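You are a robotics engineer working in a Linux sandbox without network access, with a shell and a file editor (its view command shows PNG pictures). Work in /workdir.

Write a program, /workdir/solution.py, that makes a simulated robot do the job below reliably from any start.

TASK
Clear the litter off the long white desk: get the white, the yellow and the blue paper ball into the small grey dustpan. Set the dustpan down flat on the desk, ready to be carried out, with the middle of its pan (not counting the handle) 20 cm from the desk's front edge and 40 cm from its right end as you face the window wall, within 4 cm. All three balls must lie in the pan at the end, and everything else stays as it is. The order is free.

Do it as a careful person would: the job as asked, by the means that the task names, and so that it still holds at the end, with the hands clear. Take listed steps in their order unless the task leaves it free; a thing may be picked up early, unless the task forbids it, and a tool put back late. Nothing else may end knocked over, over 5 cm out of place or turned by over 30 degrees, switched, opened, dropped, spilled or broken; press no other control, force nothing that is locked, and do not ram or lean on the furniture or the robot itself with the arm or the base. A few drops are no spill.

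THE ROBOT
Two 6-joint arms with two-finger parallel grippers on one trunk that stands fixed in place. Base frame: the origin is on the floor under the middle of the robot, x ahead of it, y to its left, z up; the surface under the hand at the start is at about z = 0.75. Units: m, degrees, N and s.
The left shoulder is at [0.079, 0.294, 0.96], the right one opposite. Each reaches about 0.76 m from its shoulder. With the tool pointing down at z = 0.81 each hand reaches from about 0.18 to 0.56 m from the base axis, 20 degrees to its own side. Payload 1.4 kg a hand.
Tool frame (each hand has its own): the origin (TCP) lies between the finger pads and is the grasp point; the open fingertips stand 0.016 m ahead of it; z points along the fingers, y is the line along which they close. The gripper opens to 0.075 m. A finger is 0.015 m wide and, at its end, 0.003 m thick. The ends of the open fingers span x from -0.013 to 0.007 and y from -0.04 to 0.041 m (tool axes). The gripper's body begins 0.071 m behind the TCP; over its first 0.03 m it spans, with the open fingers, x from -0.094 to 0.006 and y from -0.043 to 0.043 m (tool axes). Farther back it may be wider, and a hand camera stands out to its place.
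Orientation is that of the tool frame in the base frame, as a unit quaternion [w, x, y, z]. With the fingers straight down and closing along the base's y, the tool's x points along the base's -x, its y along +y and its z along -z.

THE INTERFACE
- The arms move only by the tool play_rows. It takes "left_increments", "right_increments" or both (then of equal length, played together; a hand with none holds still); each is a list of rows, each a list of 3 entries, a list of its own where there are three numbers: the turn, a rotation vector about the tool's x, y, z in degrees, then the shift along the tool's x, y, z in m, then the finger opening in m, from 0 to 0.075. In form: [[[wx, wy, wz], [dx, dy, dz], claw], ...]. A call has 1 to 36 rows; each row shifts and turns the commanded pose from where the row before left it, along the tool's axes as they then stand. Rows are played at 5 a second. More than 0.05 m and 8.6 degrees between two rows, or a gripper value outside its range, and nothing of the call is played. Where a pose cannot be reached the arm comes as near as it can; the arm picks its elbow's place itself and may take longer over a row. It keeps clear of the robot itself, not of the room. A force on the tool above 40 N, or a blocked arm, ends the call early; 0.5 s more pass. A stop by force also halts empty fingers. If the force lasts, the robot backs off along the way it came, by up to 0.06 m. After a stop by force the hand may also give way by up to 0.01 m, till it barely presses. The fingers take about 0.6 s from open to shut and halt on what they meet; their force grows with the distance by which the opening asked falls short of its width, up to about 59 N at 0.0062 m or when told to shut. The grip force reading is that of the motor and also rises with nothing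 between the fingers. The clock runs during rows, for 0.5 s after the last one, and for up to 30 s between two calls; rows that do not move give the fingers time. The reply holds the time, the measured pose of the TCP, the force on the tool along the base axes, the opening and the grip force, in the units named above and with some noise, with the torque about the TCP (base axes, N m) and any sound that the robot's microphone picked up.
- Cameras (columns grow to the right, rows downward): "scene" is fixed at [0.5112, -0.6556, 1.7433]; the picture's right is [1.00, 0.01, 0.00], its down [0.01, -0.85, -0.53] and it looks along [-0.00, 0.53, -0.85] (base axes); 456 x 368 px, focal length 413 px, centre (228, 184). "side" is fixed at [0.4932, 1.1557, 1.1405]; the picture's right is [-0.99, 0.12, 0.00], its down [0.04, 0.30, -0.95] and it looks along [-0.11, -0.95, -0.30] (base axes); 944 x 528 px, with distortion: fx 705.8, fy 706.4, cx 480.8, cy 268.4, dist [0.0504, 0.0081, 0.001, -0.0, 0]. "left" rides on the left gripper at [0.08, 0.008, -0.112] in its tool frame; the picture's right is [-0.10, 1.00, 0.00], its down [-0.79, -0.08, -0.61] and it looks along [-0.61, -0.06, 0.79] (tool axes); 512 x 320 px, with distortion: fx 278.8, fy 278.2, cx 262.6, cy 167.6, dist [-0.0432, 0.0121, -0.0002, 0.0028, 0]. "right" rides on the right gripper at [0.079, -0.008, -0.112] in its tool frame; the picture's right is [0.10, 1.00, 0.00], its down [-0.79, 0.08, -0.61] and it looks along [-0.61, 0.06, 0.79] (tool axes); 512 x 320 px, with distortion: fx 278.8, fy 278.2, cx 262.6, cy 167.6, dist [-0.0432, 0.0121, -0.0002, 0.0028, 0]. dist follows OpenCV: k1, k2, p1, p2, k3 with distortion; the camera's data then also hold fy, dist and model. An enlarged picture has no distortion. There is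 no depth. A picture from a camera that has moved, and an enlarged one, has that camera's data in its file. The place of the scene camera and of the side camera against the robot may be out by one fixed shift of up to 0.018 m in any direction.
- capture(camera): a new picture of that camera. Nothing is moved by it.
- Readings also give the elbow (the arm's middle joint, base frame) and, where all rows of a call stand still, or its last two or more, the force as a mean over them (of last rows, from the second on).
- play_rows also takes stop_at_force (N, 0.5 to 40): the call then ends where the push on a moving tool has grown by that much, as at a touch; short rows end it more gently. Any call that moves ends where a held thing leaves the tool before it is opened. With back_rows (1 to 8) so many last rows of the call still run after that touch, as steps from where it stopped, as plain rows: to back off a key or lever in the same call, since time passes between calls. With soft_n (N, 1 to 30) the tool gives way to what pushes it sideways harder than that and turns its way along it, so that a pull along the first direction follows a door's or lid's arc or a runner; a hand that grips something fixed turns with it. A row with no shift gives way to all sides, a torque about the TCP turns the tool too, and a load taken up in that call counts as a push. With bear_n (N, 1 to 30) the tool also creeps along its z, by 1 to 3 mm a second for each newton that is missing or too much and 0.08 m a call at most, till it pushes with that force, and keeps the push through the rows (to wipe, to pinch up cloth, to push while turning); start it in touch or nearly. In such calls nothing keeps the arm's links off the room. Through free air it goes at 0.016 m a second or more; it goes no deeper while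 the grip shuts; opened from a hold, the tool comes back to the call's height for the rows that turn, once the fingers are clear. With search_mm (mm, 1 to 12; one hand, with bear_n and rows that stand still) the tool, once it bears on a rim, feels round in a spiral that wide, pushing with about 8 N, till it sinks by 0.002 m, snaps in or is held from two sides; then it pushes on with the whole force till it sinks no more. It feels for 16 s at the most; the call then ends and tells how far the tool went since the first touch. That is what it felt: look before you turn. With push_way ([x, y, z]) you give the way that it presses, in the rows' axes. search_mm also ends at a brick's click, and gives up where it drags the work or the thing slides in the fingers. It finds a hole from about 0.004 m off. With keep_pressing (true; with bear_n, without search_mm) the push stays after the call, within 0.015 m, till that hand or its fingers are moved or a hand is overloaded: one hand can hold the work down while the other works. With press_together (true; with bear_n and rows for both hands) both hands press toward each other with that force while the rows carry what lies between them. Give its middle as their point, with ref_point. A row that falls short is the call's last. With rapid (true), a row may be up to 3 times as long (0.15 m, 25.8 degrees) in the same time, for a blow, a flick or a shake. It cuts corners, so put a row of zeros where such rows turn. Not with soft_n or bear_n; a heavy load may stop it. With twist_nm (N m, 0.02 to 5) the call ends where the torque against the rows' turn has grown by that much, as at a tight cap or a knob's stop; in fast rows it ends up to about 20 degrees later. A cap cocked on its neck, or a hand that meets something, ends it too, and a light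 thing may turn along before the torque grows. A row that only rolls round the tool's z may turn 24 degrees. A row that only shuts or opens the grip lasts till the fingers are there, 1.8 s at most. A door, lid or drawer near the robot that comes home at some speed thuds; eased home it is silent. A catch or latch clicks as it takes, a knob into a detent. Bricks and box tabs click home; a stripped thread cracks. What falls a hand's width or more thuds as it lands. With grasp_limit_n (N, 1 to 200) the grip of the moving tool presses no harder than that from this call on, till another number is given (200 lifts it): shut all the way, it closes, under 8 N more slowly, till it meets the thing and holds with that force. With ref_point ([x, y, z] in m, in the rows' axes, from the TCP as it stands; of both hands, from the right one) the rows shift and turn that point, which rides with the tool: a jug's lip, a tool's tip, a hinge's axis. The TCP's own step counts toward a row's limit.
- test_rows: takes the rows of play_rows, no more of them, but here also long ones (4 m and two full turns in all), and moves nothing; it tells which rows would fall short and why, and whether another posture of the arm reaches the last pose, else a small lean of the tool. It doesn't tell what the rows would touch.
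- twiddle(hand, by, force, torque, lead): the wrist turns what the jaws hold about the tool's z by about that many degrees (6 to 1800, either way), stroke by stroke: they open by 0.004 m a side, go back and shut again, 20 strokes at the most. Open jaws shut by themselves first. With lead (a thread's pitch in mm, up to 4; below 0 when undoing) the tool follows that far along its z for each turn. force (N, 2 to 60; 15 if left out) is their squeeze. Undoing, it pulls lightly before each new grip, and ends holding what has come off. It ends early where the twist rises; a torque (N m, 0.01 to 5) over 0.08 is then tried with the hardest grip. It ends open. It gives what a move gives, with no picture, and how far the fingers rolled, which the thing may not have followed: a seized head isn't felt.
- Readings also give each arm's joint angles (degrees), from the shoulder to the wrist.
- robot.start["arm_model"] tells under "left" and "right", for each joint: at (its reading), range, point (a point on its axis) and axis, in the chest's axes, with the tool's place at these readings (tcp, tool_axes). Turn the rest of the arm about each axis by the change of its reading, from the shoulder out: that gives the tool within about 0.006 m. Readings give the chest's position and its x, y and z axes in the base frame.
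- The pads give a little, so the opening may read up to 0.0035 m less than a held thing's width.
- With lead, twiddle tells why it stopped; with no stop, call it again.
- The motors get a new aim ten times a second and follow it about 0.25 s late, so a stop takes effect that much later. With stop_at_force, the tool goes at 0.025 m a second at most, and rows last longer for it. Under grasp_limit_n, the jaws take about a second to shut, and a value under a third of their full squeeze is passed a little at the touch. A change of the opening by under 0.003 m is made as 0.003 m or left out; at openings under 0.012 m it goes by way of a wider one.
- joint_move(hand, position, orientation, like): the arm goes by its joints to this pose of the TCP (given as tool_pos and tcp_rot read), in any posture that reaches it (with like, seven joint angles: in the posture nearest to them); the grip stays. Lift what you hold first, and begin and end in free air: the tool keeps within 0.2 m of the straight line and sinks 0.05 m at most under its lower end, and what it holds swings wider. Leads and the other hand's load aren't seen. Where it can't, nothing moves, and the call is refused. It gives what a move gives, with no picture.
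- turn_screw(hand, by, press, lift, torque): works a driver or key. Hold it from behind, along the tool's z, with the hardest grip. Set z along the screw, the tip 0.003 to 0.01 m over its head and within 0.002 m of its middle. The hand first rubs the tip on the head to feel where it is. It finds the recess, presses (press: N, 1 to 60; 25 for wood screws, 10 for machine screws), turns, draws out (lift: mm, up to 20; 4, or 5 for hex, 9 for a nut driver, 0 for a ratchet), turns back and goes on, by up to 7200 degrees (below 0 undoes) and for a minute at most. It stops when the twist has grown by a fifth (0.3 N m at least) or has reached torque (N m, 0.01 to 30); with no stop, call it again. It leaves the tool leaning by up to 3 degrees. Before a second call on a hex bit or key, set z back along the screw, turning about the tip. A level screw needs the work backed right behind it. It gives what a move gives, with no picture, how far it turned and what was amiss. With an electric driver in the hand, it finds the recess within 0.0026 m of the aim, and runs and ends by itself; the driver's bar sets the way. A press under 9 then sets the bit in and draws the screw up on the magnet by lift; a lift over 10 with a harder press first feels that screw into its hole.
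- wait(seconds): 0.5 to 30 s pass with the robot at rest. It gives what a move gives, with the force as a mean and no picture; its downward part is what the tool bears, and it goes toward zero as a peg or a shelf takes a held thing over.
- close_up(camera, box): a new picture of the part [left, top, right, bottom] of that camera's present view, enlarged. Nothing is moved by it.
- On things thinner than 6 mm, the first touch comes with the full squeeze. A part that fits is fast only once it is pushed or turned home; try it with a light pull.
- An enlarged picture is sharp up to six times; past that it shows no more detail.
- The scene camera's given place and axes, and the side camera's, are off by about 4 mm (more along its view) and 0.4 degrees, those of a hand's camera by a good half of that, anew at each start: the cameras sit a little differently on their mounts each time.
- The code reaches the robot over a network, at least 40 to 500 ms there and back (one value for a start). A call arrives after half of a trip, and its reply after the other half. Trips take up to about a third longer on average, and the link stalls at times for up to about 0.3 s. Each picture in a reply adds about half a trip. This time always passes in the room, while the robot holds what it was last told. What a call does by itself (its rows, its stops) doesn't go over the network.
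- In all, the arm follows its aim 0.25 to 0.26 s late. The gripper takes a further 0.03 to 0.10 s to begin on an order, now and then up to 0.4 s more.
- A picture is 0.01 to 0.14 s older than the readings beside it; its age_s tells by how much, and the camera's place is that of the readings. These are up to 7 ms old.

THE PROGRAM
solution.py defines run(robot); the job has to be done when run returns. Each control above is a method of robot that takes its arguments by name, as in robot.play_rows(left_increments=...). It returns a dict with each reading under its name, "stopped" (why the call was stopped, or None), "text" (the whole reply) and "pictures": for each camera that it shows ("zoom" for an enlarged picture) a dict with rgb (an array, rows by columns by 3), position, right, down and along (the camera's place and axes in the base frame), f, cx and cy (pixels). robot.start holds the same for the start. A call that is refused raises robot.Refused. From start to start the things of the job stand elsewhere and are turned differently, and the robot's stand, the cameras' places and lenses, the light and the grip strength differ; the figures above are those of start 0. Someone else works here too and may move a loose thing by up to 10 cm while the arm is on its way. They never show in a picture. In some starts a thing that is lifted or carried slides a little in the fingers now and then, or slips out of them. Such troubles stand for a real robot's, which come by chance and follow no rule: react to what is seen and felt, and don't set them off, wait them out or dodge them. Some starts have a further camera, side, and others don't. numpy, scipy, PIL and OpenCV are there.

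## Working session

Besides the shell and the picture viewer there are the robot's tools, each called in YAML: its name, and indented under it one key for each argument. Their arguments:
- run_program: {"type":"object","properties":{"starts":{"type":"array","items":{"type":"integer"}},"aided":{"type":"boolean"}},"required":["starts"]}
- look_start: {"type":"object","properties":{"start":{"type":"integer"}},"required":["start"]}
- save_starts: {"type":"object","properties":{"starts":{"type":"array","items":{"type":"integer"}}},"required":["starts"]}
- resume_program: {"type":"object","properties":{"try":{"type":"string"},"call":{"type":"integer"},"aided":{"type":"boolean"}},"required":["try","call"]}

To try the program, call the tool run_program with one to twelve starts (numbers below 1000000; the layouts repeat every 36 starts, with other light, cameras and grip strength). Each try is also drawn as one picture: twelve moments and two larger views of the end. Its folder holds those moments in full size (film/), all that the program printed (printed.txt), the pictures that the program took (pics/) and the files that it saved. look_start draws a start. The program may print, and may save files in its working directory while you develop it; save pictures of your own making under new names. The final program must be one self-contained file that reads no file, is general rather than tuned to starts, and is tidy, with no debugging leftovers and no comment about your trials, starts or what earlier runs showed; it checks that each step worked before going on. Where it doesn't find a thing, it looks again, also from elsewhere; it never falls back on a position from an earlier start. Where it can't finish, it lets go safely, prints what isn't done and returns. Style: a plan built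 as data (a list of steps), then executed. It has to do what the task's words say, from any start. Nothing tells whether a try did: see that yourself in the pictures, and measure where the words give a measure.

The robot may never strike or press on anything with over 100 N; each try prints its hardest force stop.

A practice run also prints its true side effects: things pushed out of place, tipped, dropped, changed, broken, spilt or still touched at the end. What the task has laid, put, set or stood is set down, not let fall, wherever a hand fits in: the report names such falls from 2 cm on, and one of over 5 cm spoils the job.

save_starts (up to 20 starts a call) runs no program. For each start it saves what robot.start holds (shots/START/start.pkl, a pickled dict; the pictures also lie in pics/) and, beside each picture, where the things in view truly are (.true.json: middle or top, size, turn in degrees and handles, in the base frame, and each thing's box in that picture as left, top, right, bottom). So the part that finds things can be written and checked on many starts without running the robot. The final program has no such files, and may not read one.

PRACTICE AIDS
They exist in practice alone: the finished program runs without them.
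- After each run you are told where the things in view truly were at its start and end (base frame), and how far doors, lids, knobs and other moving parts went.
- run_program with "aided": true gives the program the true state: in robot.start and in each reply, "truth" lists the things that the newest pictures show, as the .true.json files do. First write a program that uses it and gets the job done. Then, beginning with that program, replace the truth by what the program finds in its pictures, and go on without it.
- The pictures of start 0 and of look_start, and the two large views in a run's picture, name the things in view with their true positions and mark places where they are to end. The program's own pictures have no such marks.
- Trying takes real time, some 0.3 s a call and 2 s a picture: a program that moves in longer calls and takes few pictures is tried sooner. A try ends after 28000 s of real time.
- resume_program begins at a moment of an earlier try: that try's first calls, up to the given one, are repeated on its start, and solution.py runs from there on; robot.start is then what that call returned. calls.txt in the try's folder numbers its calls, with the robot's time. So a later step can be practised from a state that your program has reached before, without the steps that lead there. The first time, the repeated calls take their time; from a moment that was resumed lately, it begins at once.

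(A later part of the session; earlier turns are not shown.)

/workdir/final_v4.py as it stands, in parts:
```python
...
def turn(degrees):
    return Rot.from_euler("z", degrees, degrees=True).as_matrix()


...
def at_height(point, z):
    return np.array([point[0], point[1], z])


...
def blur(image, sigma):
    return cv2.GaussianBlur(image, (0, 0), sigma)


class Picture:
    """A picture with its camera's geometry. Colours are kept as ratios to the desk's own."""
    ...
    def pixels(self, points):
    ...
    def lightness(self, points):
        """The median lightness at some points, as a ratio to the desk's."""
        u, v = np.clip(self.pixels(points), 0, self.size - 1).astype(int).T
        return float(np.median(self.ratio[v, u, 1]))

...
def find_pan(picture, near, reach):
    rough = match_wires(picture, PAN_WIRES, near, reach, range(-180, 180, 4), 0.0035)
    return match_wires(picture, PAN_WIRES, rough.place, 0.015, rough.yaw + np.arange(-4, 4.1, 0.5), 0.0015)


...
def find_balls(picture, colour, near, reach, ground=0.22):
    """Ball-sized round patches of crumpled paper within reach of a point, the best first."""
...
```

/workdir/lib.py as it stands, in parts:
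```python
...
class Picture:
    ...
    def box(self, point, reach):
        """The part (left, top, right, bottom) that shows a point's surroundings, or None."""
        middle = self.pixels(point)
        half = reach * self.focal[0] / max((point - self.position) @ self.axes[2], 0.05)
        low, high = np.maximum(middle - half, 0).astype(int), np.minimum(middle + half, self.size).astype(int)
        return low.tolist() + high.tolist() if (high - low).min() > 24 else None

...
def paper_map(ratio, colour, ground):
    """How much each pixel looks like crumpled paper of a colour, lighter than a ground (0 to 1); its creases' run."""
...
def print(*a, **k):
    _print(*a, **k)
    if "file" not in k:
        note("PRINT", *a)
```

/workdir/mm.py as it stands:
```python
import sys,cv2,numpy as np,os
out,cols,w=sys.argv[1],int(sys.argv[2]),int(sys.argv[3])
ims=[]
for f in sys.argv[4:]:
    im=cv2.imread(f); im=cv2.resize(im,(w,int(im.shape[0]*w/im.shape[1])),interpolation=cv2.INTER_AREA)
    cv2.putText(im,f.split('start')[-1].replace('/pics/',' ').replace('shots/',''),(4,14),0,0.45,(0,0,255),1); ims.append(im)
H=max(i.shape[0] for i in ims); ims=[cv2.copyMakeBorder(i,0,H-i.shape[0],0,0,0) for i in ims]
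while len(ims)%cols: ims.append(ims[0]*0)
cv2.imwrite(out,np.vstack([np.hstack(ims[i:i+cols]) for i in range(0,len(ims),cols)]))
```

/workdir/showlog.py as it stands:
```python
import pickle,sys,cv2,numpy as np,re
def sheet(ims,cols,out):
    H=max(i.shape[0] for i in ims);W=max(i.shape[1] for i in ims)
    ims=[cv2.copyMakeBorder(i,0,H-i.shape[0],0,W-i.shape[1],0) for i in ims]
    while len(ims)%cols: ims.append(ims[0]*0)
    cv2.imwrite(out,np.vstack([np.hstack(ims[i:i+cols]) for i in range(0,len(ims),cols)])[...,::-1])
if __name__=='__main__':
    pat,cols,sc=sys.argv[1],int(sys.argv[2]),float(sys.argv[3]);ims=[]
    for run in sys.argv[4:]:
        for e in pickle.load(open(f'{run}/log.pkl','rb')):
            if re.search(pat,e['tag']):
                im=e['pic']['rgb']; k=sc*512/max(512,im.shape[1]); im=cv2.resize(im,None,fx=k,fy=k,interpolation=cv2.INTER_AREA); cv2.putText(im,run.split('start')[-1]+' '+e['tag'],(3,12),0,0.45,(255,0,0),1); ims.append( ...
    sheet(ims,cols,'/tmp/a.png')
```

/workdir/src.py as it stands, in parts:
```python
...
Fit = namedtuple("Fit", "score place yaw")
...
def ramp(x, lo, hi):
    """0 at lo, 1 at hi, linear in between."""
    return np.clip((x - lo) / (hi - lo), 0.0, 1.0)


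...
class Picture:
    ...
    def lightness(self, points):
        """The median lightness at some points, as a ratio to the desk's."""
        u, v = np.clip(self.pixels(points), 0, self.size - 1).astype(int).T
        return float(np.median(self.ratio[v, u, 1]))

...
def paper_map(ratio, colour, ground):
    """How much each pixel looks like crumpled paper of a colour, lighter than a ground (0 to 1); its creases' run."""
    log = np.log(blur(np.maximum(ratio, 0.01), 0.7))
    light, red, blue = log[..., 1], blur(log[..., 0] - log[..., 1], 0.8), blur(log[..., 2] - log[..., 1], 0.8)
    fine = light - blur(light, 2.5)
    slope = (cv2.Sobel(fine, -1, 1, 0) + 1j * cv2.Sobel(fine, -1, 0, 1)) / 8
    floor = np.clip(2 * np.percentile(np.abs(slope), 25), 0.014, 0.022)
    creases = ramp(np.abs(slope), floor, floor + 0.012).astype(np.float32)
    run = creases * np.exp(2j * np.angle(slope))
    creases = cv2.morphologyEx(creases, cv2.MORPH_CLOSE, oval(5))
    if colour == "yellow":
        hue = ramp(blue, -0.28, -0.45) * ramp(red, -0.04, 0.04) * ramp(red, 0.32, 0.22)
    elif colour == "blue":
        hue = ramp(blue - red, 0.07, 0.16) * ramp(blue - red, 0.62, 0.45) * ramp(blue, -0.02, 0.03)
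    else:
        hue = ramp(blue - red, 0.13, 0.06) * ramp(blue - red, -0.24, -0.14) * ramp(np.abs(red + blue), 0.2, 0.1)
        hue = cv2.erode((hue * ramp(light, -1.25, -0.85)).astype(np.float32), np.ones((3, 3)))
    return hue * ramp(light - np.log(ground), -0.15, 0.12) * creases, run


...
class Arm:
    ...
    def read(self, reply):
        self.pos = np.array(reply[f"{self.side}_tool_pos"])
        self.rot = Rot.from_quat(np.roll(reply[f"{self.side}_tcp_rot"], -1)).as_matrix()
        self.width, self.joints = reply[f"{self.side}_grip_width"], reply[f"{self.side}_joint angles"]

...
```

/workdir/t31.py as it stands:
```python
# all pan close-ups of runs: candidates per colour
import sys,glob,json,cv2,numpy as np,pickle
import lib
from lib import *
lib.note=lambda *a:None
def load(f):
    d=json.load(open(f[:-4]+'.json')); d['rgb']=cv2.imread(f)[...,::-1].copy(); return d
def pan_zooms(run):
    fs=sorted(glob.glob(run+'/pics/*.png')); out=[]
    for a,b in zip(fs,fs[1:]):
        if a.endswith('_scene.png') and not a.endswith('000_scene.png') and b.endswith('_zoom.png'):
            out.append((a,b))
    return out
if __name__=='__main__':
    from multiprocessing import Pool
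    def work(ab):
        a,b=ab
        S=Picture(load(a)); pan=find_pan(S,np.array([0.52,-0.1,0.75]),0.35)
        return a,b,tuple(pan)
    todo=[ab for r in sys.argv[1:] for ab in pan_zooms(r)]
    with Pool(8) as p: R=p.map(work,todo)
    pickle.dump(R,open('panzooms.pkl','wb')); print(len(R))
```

View /workdir/pics/m1.png

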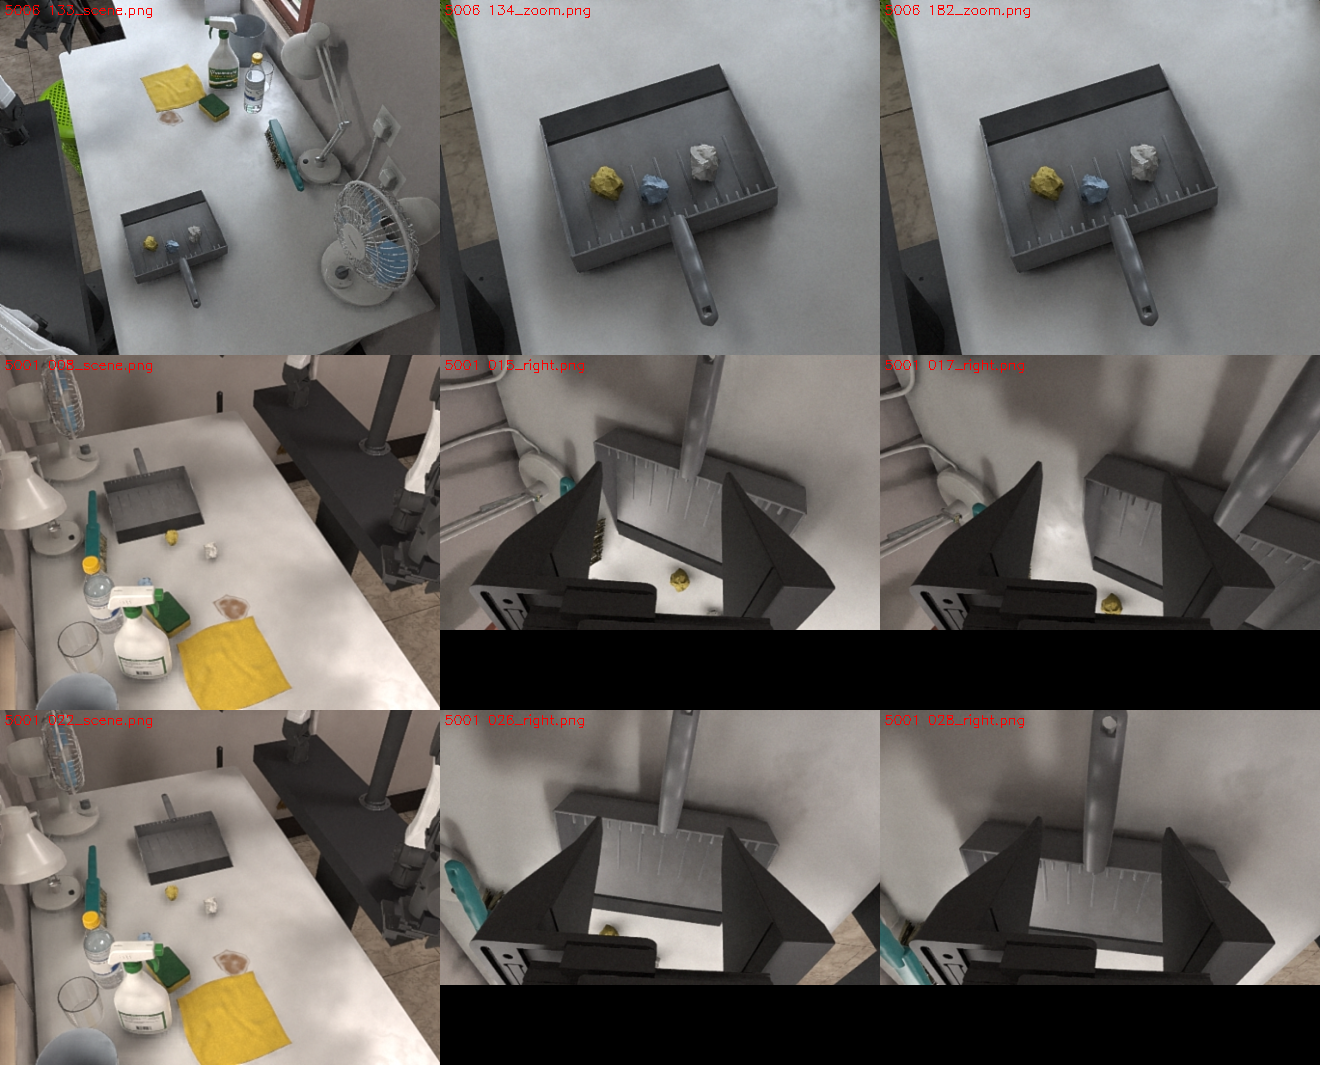

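```bash
cd /workdir && cat lib.py | head -60; cat runs/036_start5006/pics/134_zoom.json | head -c 900; echo; cat > t46.py <<'E'
import json,cv2,numpy as np,importlib.util,sys
spec=importlib.util.spec_from_file_location("s","final_v4.py"); s=importlib.util.module_from_spec(spec); spec.loader.exec_module(s)
from lib import *
E
ls -la panzooms.pkl handviews.pkl; grep -l panzooms *.py
```

```text
"""Sets a dustpan at its place on the desk and puts three paper balls into it.

The right hand carries the pan by its handle and leaves it with its mouth toward the litter. Each ball is then
picked up by the nearer hand and set down inside. The scene camera finds things and checks the results; the hand
cameras guide the last centimetres and stand in where the scene camera sees nothing.
"""
from collections import Counter, namedtuple
from functools import partial
from itertools import product

import cv2
import numpy as np
from scipy.optimize import least_squares
from scipy.spatial.transform import Rotation as Rot

UP = np.array([0.0, 0.0, 1.0])
DESK_Z = 0.75
FROM_FRONT, FROM_END = 0.20, 0.40
COLOURS = ("white", "yellow", "blue")
BALL_R = 0.018
BALL_Z = DESK_Z + 0.016
# Where a ball is to lie in the tool's frame, and how much farther along the camera's ray to reach for it:
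# by the hand's tilt, and by the number of grips that failed.
IN_HAND = np.array([0.0, 0.0, 0.003])
TILTS, REACH_BY_TILT = (14, 28, 37, 50), (-0.003, -0.008, -0.007, 0.001)
REACH_BY_FAILURES = (0.0, 0.0, 0.006, -0.006)
SKEW_LEVER = 0.3
OPEN = 0.075

# The pan's frame: origin on the desk under its floor, x toward the lip. Wire models hold the left half.
PAN_WIRES = [((-0.083, 0.000, 0.047), (-0.083, 0.119, 0.047)), ((-0.083, 0.119, 0.047), (-0.032, 0.120, 0.047)),
             ((-0.032, 0.120, 0.047), (0.122, 0.122, 0.008)), ((0.134, 0.000, 0.000), (0.134, 0.119, 0.000)),
             ((0.092, 0.000, 0.008), (0.092, 0.115, 0.008)), ((-0.090, 0.010, 0.047), (-0.200, 0.011, 0.047))]
PAN_MIDDLE = np.array([0.007, 0.0, 0.0])
PAN_GRIP = np.array([-0.130, 0.0, 0.0])
PAN_GATE = np.array([0.190, 0.0, 0.0])
PAN_SPOTS = np.array([[0.014, -0.046, 0.0], [-0.004, 0.012, 0.0], [0.020, 0.062, 0.0]])
PAN_YAW = 90.0
GRIP_HEIGHT = 0.041
# The handle and the back wall beside it, about PAN_GRIP.
HANDLE_WIRES = [((0.047, 0.012, 0.047), (0.047, 0.050, 0.047)), ((0.049, 0.012, 0.000), (0.049, 0.050, 0.000)),
                ((0.040, 0.010, 0.047), (-0.065, 0.011, 0.047))]

Fit = namedtuple("Fit", "score place yaw")
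Corner = namedtuple("Corner", "place slopes lengths")
Sighting = namedtuple("Sighting", "score place ray")
View = namedtuple("View", "pos rot eye ray spread")
Step = namedtuple("Step", "aim done act tries")


class Setback(Exception):
    """An action did not go as meant; the hand is to let go and the desk to be surveyed anew."""


def ramp(x, lo, hi):
    """0 at lo, 1 at hi, linear in between."""
    return np.clip((x - lo) / (hi - lo), 0.0, 1.0)


def turn(degrees):
{"position": [0.3551, -0.6109, 1.7632], "right": [0.9401, -0.3409, 0.0], "down": [-0.2783, -0.7675, -0.5775], "along": [0.1969, 0.5429, -0.8164], "f": 931.9, "cx": 332.2, "cy": 37.7, "age_s": 0.028}
-rw-r--r-- 1 agent agent 887962 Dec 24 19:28 handviews.pkl
-rw-r--r-- 1 agent agent  26574 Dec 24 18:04 panzooms.pkl
t31.py
t32.py
t33.py
```

```bash
cd /workdir && cat pics.py | head -40; cat t33.py; cat > t46.py <<'E'
import json,cv2,numpy as np,importlib.util,sys
spec=importlib.util.spec_from_file_location("s","final_v4.py"); s=importlib.util.module_from_spec(spec); spec.loader.exec_module(s)
def load(f):
    d=json.load(open(f[:-4]+'.json')); d['rgb']=cv2.imread(f)[...,::-1]; return d
for f in ('134','158','182'):
    p=s.Picture(load(f'runs/036_start5006/pics/{f}_zoom.png'))
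    pan=s.find_pan(p,np.array([.4,-.11,.75]),0.06)
    ground = p.lightness([pan.place+s.turn(pan.yaw)@[x, y, 0.004] for x in np.linspace(-0.03, 0.07, 8) for y in np.linspace(-0.09, 0.09, 12)])
    print(f,pan,ground)
    for c in s.COLOURS:
        print('  ',c,[(round(x.score,2),x.place.round(3).tolist()) for x in s.find_balls(p,c,s.at_height(pan.place,.77),.15,ground)[:3]])
    u,v=p.pixels(np.array([.387,-.134,.769])).astype(int)
    L=np.log(s.blur(p.ratio,0.8))[v-10:v+11:2,u-10:u+11:2]
    print('b-r',np.percentile(L[...,2]-L[...,0],[10,50,90]).round(2),'b',np.percentile(L[...,2]-L[...,1],[10,50,90]).round(2),'light-ground',(np.percentile(L[...,1],[10,50,90])-np.log(ground)).round(2))
E
python t46.py
```

```text
import sys,cv2,glob,numpy as np
from showlog import sheet
run=sys.argv[1]; ims=[]
for n in sys.argv[3:]:
    f=glob.glob(f'{run}/pics/{int(n):03d}_*.png')[0]
    im=cv2.imread(f)[...,::-1].copy(); k=420/im.shape[1]; im=cv2.resize(im,None,fx=k,fy=k,interpolation=cv2.INTER_AREA)
    cv2.putText(im,f.split('/')[-1],(3,12),0,0.45,(255,0,0),1); ims.append(im)
sheet(ims,int(sys.argv[2]),'/tmp/a.png')
import cv2
cv2.setNumThreads(1)
from t31 import *
R=pickle.load(open('panzooms.pkl','rb'))
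old=pickle.load(open('rows.pkl','rb'))
true={}
for b,c,sc,ct,x,y,px in old:
    if ct>0.2 and sc>0.44 and x>-0.05: true.setdefault((b,c),(x,y))
Ps=[(b,Fit(*pan),Picture(load(b))) for a,b,pan in R]
for lo,hi in [eval(a) for a in sys.argv[1:]]:
    lib.LO,lib.HI=lo,hi
    T={c:[] for c in COLOURS};F={c:[] for c in COLOURS};G=[]
    for b,pan,P in Ps:
        g=P.lightness([pan.place+turn(pan.yaw)@[x,y,0.004] for x in np.linspace(-0.03,0.07,8) for y in np.linspace(-0.09,0.09,12)]);G.append(g)
        for c in COLOURS:
            t=0;f=0
            for s in find_balls(P,c,at_height(pan.place,BALL_Z+0.004),0.15,g):
                x,y,_=(s.place-pan.place)@turn(pan.yaw)
                if -0.085<x<0.075 and abs(y)<0.115:
                    if (b,c) in true and apart((x,y),true[b,c])<0.03: t=max(t,s.score)
                    else: f=max(f,s.score)
            if (b,c) in true:T[c].append((round(t,2),b[5:-9].replace('/pics','').replace('start','')))
            F[c].append((round(f,2),b[5:-9].replace('/pics','').replace('start','')))
    print(lo,hi,'ground',min(G),max(G))
    for c in COLOURS: print('  ',c,len(T[c]),'true',sorted(T[c])[:3],np.median([t[0] for t in T[c]]),'\n        false',sorted(F[c])[-5:])
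134 Fit(score=0.8073029470915841, place=array([ 0.409 , -0.0975,  0.75  ]), yaw=np.float64(90.5)) 0.5653408765792847
   white [(0.78, [0.468, -0.093, 0.77]), (0.75, [0.467, -0.093, 0.77]), (0.69, [0.465, -0.095, 0.77])]
   yellow [(0.8, [0.345, -0.086, 0.77]), (0.69, [0.345, -0.086, 0.77]), (0.54, [0.345, -0.086, 0.77])]
   blue [(0.42, [0.4, -0.109, 0.77]), (0.4, [0.4, -0.11, 0.77]), (0.36, [0.398, -0.109, 0.77])]
b-r [0.   0.13 0.25] b [0.01 0.07 0.12] light-ground [-0.89 -0.6  -0.3 ]
158 Fit(score=0.8015691927163908, place=array([ 0.41  , -0.0975,  0.75  ]), yaw=np.float64(90.5)) 0.5508474707603455
   white [(0.75, [0.467, -0.093, 0.77]), (0.74, [0.467, -0.092, 0.77]), (0.67, [0.465, -0.094, 0.77])]
   yellow [(0.83, [0.345, -0.086, 0.77]), (0.72, [0.345, -0.086, 0.77]), (0.55, [0.345, -0.086, 0.77])]
   blue [(0.35, [0.4, -0.111, 0.77]), (0.35, [0.399, -0.11, 0.77]), (0.34, [0.399, -0.109, 0.77])]
b-r [0.02 0.14 0.24] b [0.02 0.08 0.12] light-ground [-0.83 -0.59 -0.28]
182 Fit(score=0.798768147383586, place=array([ 0.409 , -0.0975,  0.75  ]), yaw=np.float64(90.5)) 0.5653408765792847
   white [(0.79, [0.467, -0.093, 0.77]), (0.75, [0.466, -0.093, 0.77]), (0.68, [0.465, -0.094, 0.77])]
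   yellow [(0.78, [0.345, -0.085, 0.77]), (0.67, [0.345, -0.086, 0.77]), (0.52, [0.345, -0.086, 0.77])]
   blue [(0.44, [0.4, -0.11, 0.77]), (0.4, [0.399, -0.109, 0.77]), (0.39, [0.401, -0.111, 0.77])]
b-r [0.01 0.13 0.24] b [0.01 0.08 0.12] light-ground [-0.88 -0.61 -0.28]
```

```bash
cd /workdir && nproc && cat > t47.py <<'E'
# collects survey close-ups of the pan from all runs
import json,cv2,numpy as np,glob,pickle,os,re
cv2.setNumThreads(1)
import final_v4 as s
from multiprocessing import Pool
def load(f):
    d=json.load(open(f[:-4]+'.json')); d['rgb']=cv2.imread(f)[...,::-1]; return d
def one(run):
    fs=sorted(glob.glob(run+'/pics/*.png'),key=lambda f:int(os.path.basename(f).split('_')[0])); out=[]
    for a,b in zip(fs,fs[1:]):
        if a.endswith('scene.png') and b.endswith('zoom.png'):
            pan=s.find_pan(s.Picture(load(a)),np.array([.47,-.14,.75]),0.22)
            if pan.score>0.5:
                P=s.Picture(load(b))
                if np.abs(P.pixels(pan.place)/P.size-0.5).max()<0.2: out.append((run,b,tuple(pan)))
    return out
if __name__=='__main__':
    runs=[r for r in sorted(glob.glob('runs/*')) if int(r[5:8]) in (27,30,31,36) or 18<=int(r[5:8])<=26]
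    with Pool(os.cpu_count()) as p: R=sum(p.map(one,runs,1),[])
    pickle.dump(R,open('panzooms2.pkl','wb')); print(len(runs),len(R))
E
time python t47.py; ls runs | cut -c1-3 | uniq -c | tr '\n' ' '
```

```text
2
142 707
      1 003       1 004       2 005       8 006      12 007       1 008       1 009       1 010       2 011       1 012       1 013       4 014       4 015       4 016       8 017       6 018      12 019      12 020       4 021      12 022      12 023      12 024      12 025      12 026      12 027       1 028       1 029      12 030      12 031      12 036 
real	3m5.902s
user	5m21.720s
sys	0m26.857s
```

```bash
cd /workdir && cp src.py src_v4.py && python - <<'E'
s=open('src.py').read()
s=s.replace('''        """The median lightness at some points, as a ratio to the desk's."""
        u, v = np.clip(self.pixels(points), 0, self.size - 1).astype(int).T
        return float(np.median(self.ratio[v, u, 1]))''','''        """The median colour at some points, as a ratio to the desk's."""
        u, v = np.clip(self.pixels(points), 0, self.size - 1).astype(int).T
        return np.median(self.ratio[v, u], axis=0)''')
s=s.replace('''    return hue * ramp(light - np.log(ground), -0.15, 0.12) * creases, run''','''    lighter = (log - np.log(ground))[..., {"yellow": 0, "white": 1, "blue": 2}[colour]]
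    return hue * ramp(lighter, -0.15, 0.12) * creases, run''')
open('src.py','w').write(s)
E
diff src_v4.py src.py; grep -v '#DBG' src.py > lib.py
cat > t48.py <<'E'
import json,cv2,numpy as np,pickle,sys,importlib,os
cv2.setNumThreads(1)
from t47 import load
from multiprocessing import Pool
s=importlib.import_module(sys.argv[1])
def one(r):
    run,b,pan=r; pan=s.Fit(*pan); P=s.Picture(load(b))
    g=P.lightness([pan.place+s.turn(pan.yaw)@[x,y,0.004] for x in np.linspace(-0.03,0.07,8) for y in np.linspace(-0.09,0.09,12)])
    o={}
    for c in s.COLOURS:
        o[c]=[]
        for t in s.find_balls(P,c,s.at_height(pan.place,s.BALL_Z+0.004),0.15,g):
            x,y,_=(t.place-pan.place)@s.turn(pan.yaw)
            if -0.085<x<0.062 and abs(y)<0.115: o[c].append((t.score,x,y))
    return o
if __name__=='__main__':
    R=pickle.load(open('panzooms2.pkl','rb'))
    with Pool(2) as p: O=p.map(one,R,8)
    pickle.dump(O,open(f'inpan_{sys.argv[1]}.pkl','wb'))
E
time python t48.py final_v4; python t48.py lib
cat > t49.py <<'E'
import pickle,sys,numpy as np
R=pickle.load(open('panzooms2.pkl','rb')); A=pickle.load(open('inpan_final_v4.pkl','rb')); B=pickle.load(open('inpan_lib.pkl','rb'))
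top=lambda o:max([t[0] for t in o]+[0])
for c in ('white','yellow','blue'):
    a=np.array([top(o[c]) for o in A]); b=np.array([top(o[c]) for o in B])
    print(c,'old',np.histogram(a,np.r_[0,.01,.3:1.01:.05])[0],'\n     new',np.histogram(b,np.r_[0,.01,.3:1.01:.05])[0])
    print('   ',[(R[i][1][5:-9].replace('_start',':').replace('/pics',''),round(a[i],2),round(b[i],2)) for i in range(len(R)) if (0.25<a[i]<0.52 or 0.25<b[i]<0.55)][:40])
E
python t49.py | sed 's/np.float64//g'
```

```text
120c120
<         """The median lightness at some points, as a ratio to the desk's."""
---
>         """The median colour at some points, as a ratio to the desk's."""
122c122
<         return float(np.median(self.ratio[v, u, 1]))
---
>         return np.median(self.ratio[v, u], axis=0)
241c241,242
<     return hue * ramp(light - np.log(ground), -0.15, 0.12) * creases, run
---
>     lighter = (log - np.log(ground))[..., {"yellow": 0, "white": 1, "blue": 2}[colour]]
>     return hue * ramp(lighter, -0.15, 0.12) * creases, run
Still running in the background as job /tmp/bash_jobs.1000/3514624220c5 (pid 10659).
real	7m6.724s
user	13m42.532s
sys	0m7.811s
```

```bash
cd /workdir && python mm.py pics/m2.png 2 700 shots/4065/pics/000_side.png shots/5001/pics/000_side.png shots/5028/pics/000_scene.png shots/5007/pics/000_scene.png; python - <<'E'
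import pickle,os,numpy as np
for n in (4065,5001,5028,5007,5006,4029,5013,5032,5000,5002,5003,5004,5005):
    st=pickle.load(open(f'/workdir/shots/{n}/start.pkl','rb')); p=st['pictures']['side']
    print(n,np.round(p['position'],2),np.round(p['along'],2))
print(st['arm_model']['right']['range'],st['arm_model']['right']['point'])
E
```

```text
4065 [0.02 1.32 1.47] [ 0.3  -0.83 -0.47]
5001 [0.67 1.44 1.39] [-0.18 -0.9  -0.39]
5028 [-0.17 -0.74  1.18] [ 0.72  0.64 -0.27]
5007 [0.7  1.46 1.14] [-0.19 -0.96 -0.2 ]
5006 [0.58 1.1  1.32] [-0.22 -0.86 -0.46]
4029 [0.37 1.39 1.51] [ 0.07 -0.87 -0.5 ]
5013 [0.82 1.02 1.11] [-0.47 -0.85 -0.22]
5032 [0.68 1.07 1.23] [-0.28 -0.89 -0.37]
5000 [-0.13 -0.77  1.19] [ 0.69  0.67 -0.26]
5002 [0.51 1.05 1.33] [-0.1  -0.87 -0.49]
5003 [0.67 1.37 1.29] [-0.2  -0.93 -0.31]
5004 [0.4  1.13 1.21] [ 0.   -0.92 -0.38]
5005 [-0.21  1.15  1.16] [ 0.42 -0.87 -0.24]
[[-148.0, 173.0], [-88.0, 118.0], [0.0, 0.0], [2.0, 175.0], [-88.0, 88.0], [2.0, 178.0], [-118.0, 118.0]] [[0.06, -0.3, -0.0409], [0.0778, -0.2908, 0.0], [0.0778, -0.2908, 0.0], [0.1132, -0.2726, 0.261], [0.3374, -0.1573, 0.2507], [0.3728, -0.1391, 0.1769], [0.3378, -0.1569, 0.1414]]
```

View /workdir/pics/m2.png

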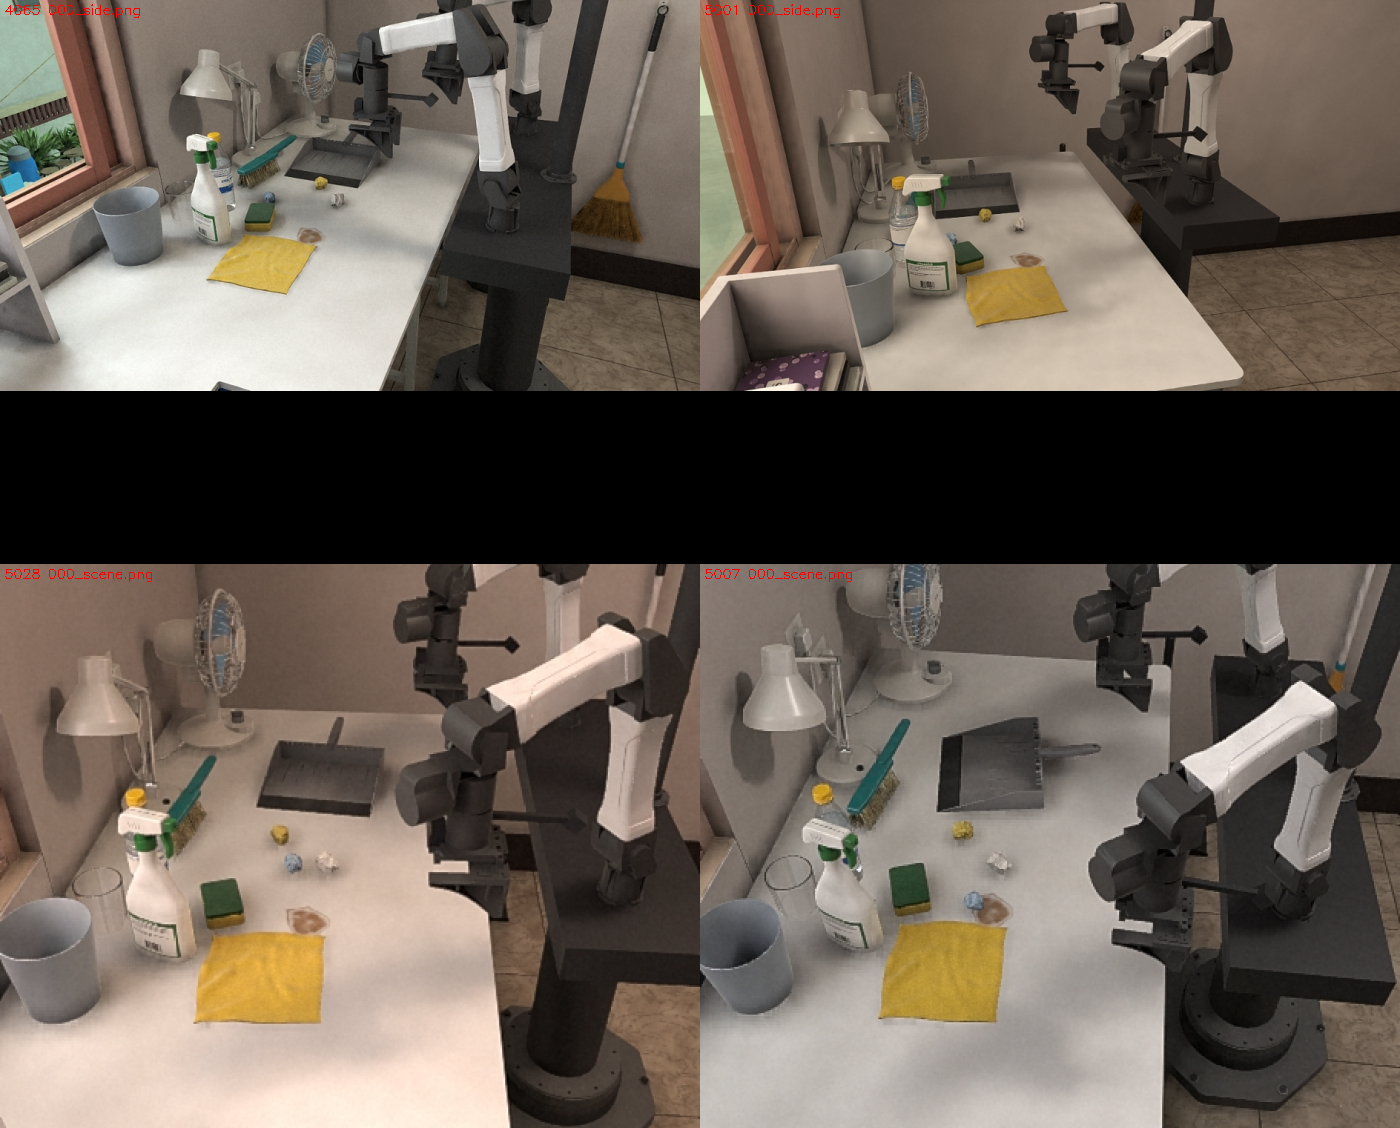

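```bash
tail -n 9 /tmp/bash_jobs.1000/3514624220c5/stdout | cut -c1-1500
```

```text
white old [283  12   9   4   0   0   0   0   3  10  19  36  71 111 139  10] 
     new [283  12   9   4   0   0   0   0   3  10  19  36  71 111 139  10]
    [('020:128/009', (0.32), (0.32)), ('022:134/033', (0.31), (0.31)), ('022:137/009', (0.39), (0.39)), ('022:143/044', (0.32), (0.32)), ('022:143/076', (0.32), (0.32)), ('025:2075/009', (0.31), (0.31)), ('025:2077/009', (0.38), (0.38)), ('026:2077/009', (0.38), (0.38)), ('026:2103/046', (0.33), (0.33)), ('027:3613/009', (0.33), (0.33)), ('027:3613/034', (0.34), (0.34)), ('027:3615/034', (0.32), (0.32)), ('027:3617/009', (0.28), (0.28)), ('030:3630/009', (0.26), (0.26)), ('030:3633/009', (0.27), (0.27)), ('031:3642/032', (0.39), (0.39))]
yellow old [535   0   0   0   0   0   0   0   0   0   1   8  18  24  68  53] 
     new [535   0   0   0   0   0   0   0   0   0   0   0   6  20  55  91]
    []
blue old [496   1   0   1   3   0   0   1   1   5   3   9   6  12  67 102] 
     new [496   2   0   0   1   2   1   0   0   1   1   1   8  14  32 148]
    [('019:115/134', (0.91), (0.26)), ('036:5006/106', (0.45), (0.49)), ('036:5006/134', (0.43), (0.46)), ('036:5006/158', (0.38), (0.44)), ('036:5006/182', (0.45), (0.52))]
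```

```bash
cd /workdir && cat > t50.py <<'E'
import pickle,cv2,numpy as np,sys
import lib as s
from t47 import load
R=pickle.load(open('panzooms2.pkl','rb')); rows=[]
for key in sys.argv[1:]:
    run,b,pan=[r for r in R if key in r[1]][0]; pan=s.Fit(*pan); P=s.Picture(load(b))
    g=P.lightness([pan.place+s.turn(pan.yaw)@[x,y,0.004] for x in np.linspace(-0.03,0.07,8) for y in np.linspace(-0.09,0.09,12)])
    near=s.at_height(pan.place,.77); box=P.box(near,0.12); radius=s.BALL_R*P.focal[0]/np.linalg.norm(near-P.position); sc=min(14/radius,1.8)
    ratio=cv2.resize(P.ratio[box[1]:box[3],box[0]:box[2]],None,fx=sc,fy=sc)
    paper,_=s.paper_map(ratio,'blue',g); L=np.log(s.blur(ratio,1))
    print(key,g,radius,[(round(t.score,2),t.place.round(3).tolist()) for t in s.find_balls(P,'blue',near,.15,g)[:3]])
    G=lambda a:np.dstack([np.clip(a,0,1)]*3)
    rows.append(np.hstack([cv2.resize(i.astype(np.float32),(300,300)) for i in (np.clip(ratio[...,::-1]*.8,0,1),G(paper),G((L[...,2]-L[...,0])/0.62),G(L[...,2]-np.log(g[2])+.5))]))
cv2.imwrite('pics/m3.png',np.vstack(rows)*255)
E
python t50.py 019_start115/pics/134 036_start5006/pics/158
```

```text
019_start115/pics/134 [0.48924732 0.48076922 0.48011363] 15.115395862452361 [(0.94, [0.319, -0.09, 0.77]), (0.9, [0.32, -0.091, 0.77]), (0.8, [0.319, -0.09, 0.77])]
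036_start5006/pics/158 [0.5433526 0.5338983 0.5388889] 14.998335400287004 [(0.44, [0.398, -0.111, 0.77]), (0.44, [0.399, -0.112, 0.77]), (0.44, [0.396, -0.11, 0.77])][ WARN:0@1.317] global loadsave.cpp:1063 imwrite_ Unsupported depth image for selected encoder is fallbacked to CV_8U.
```

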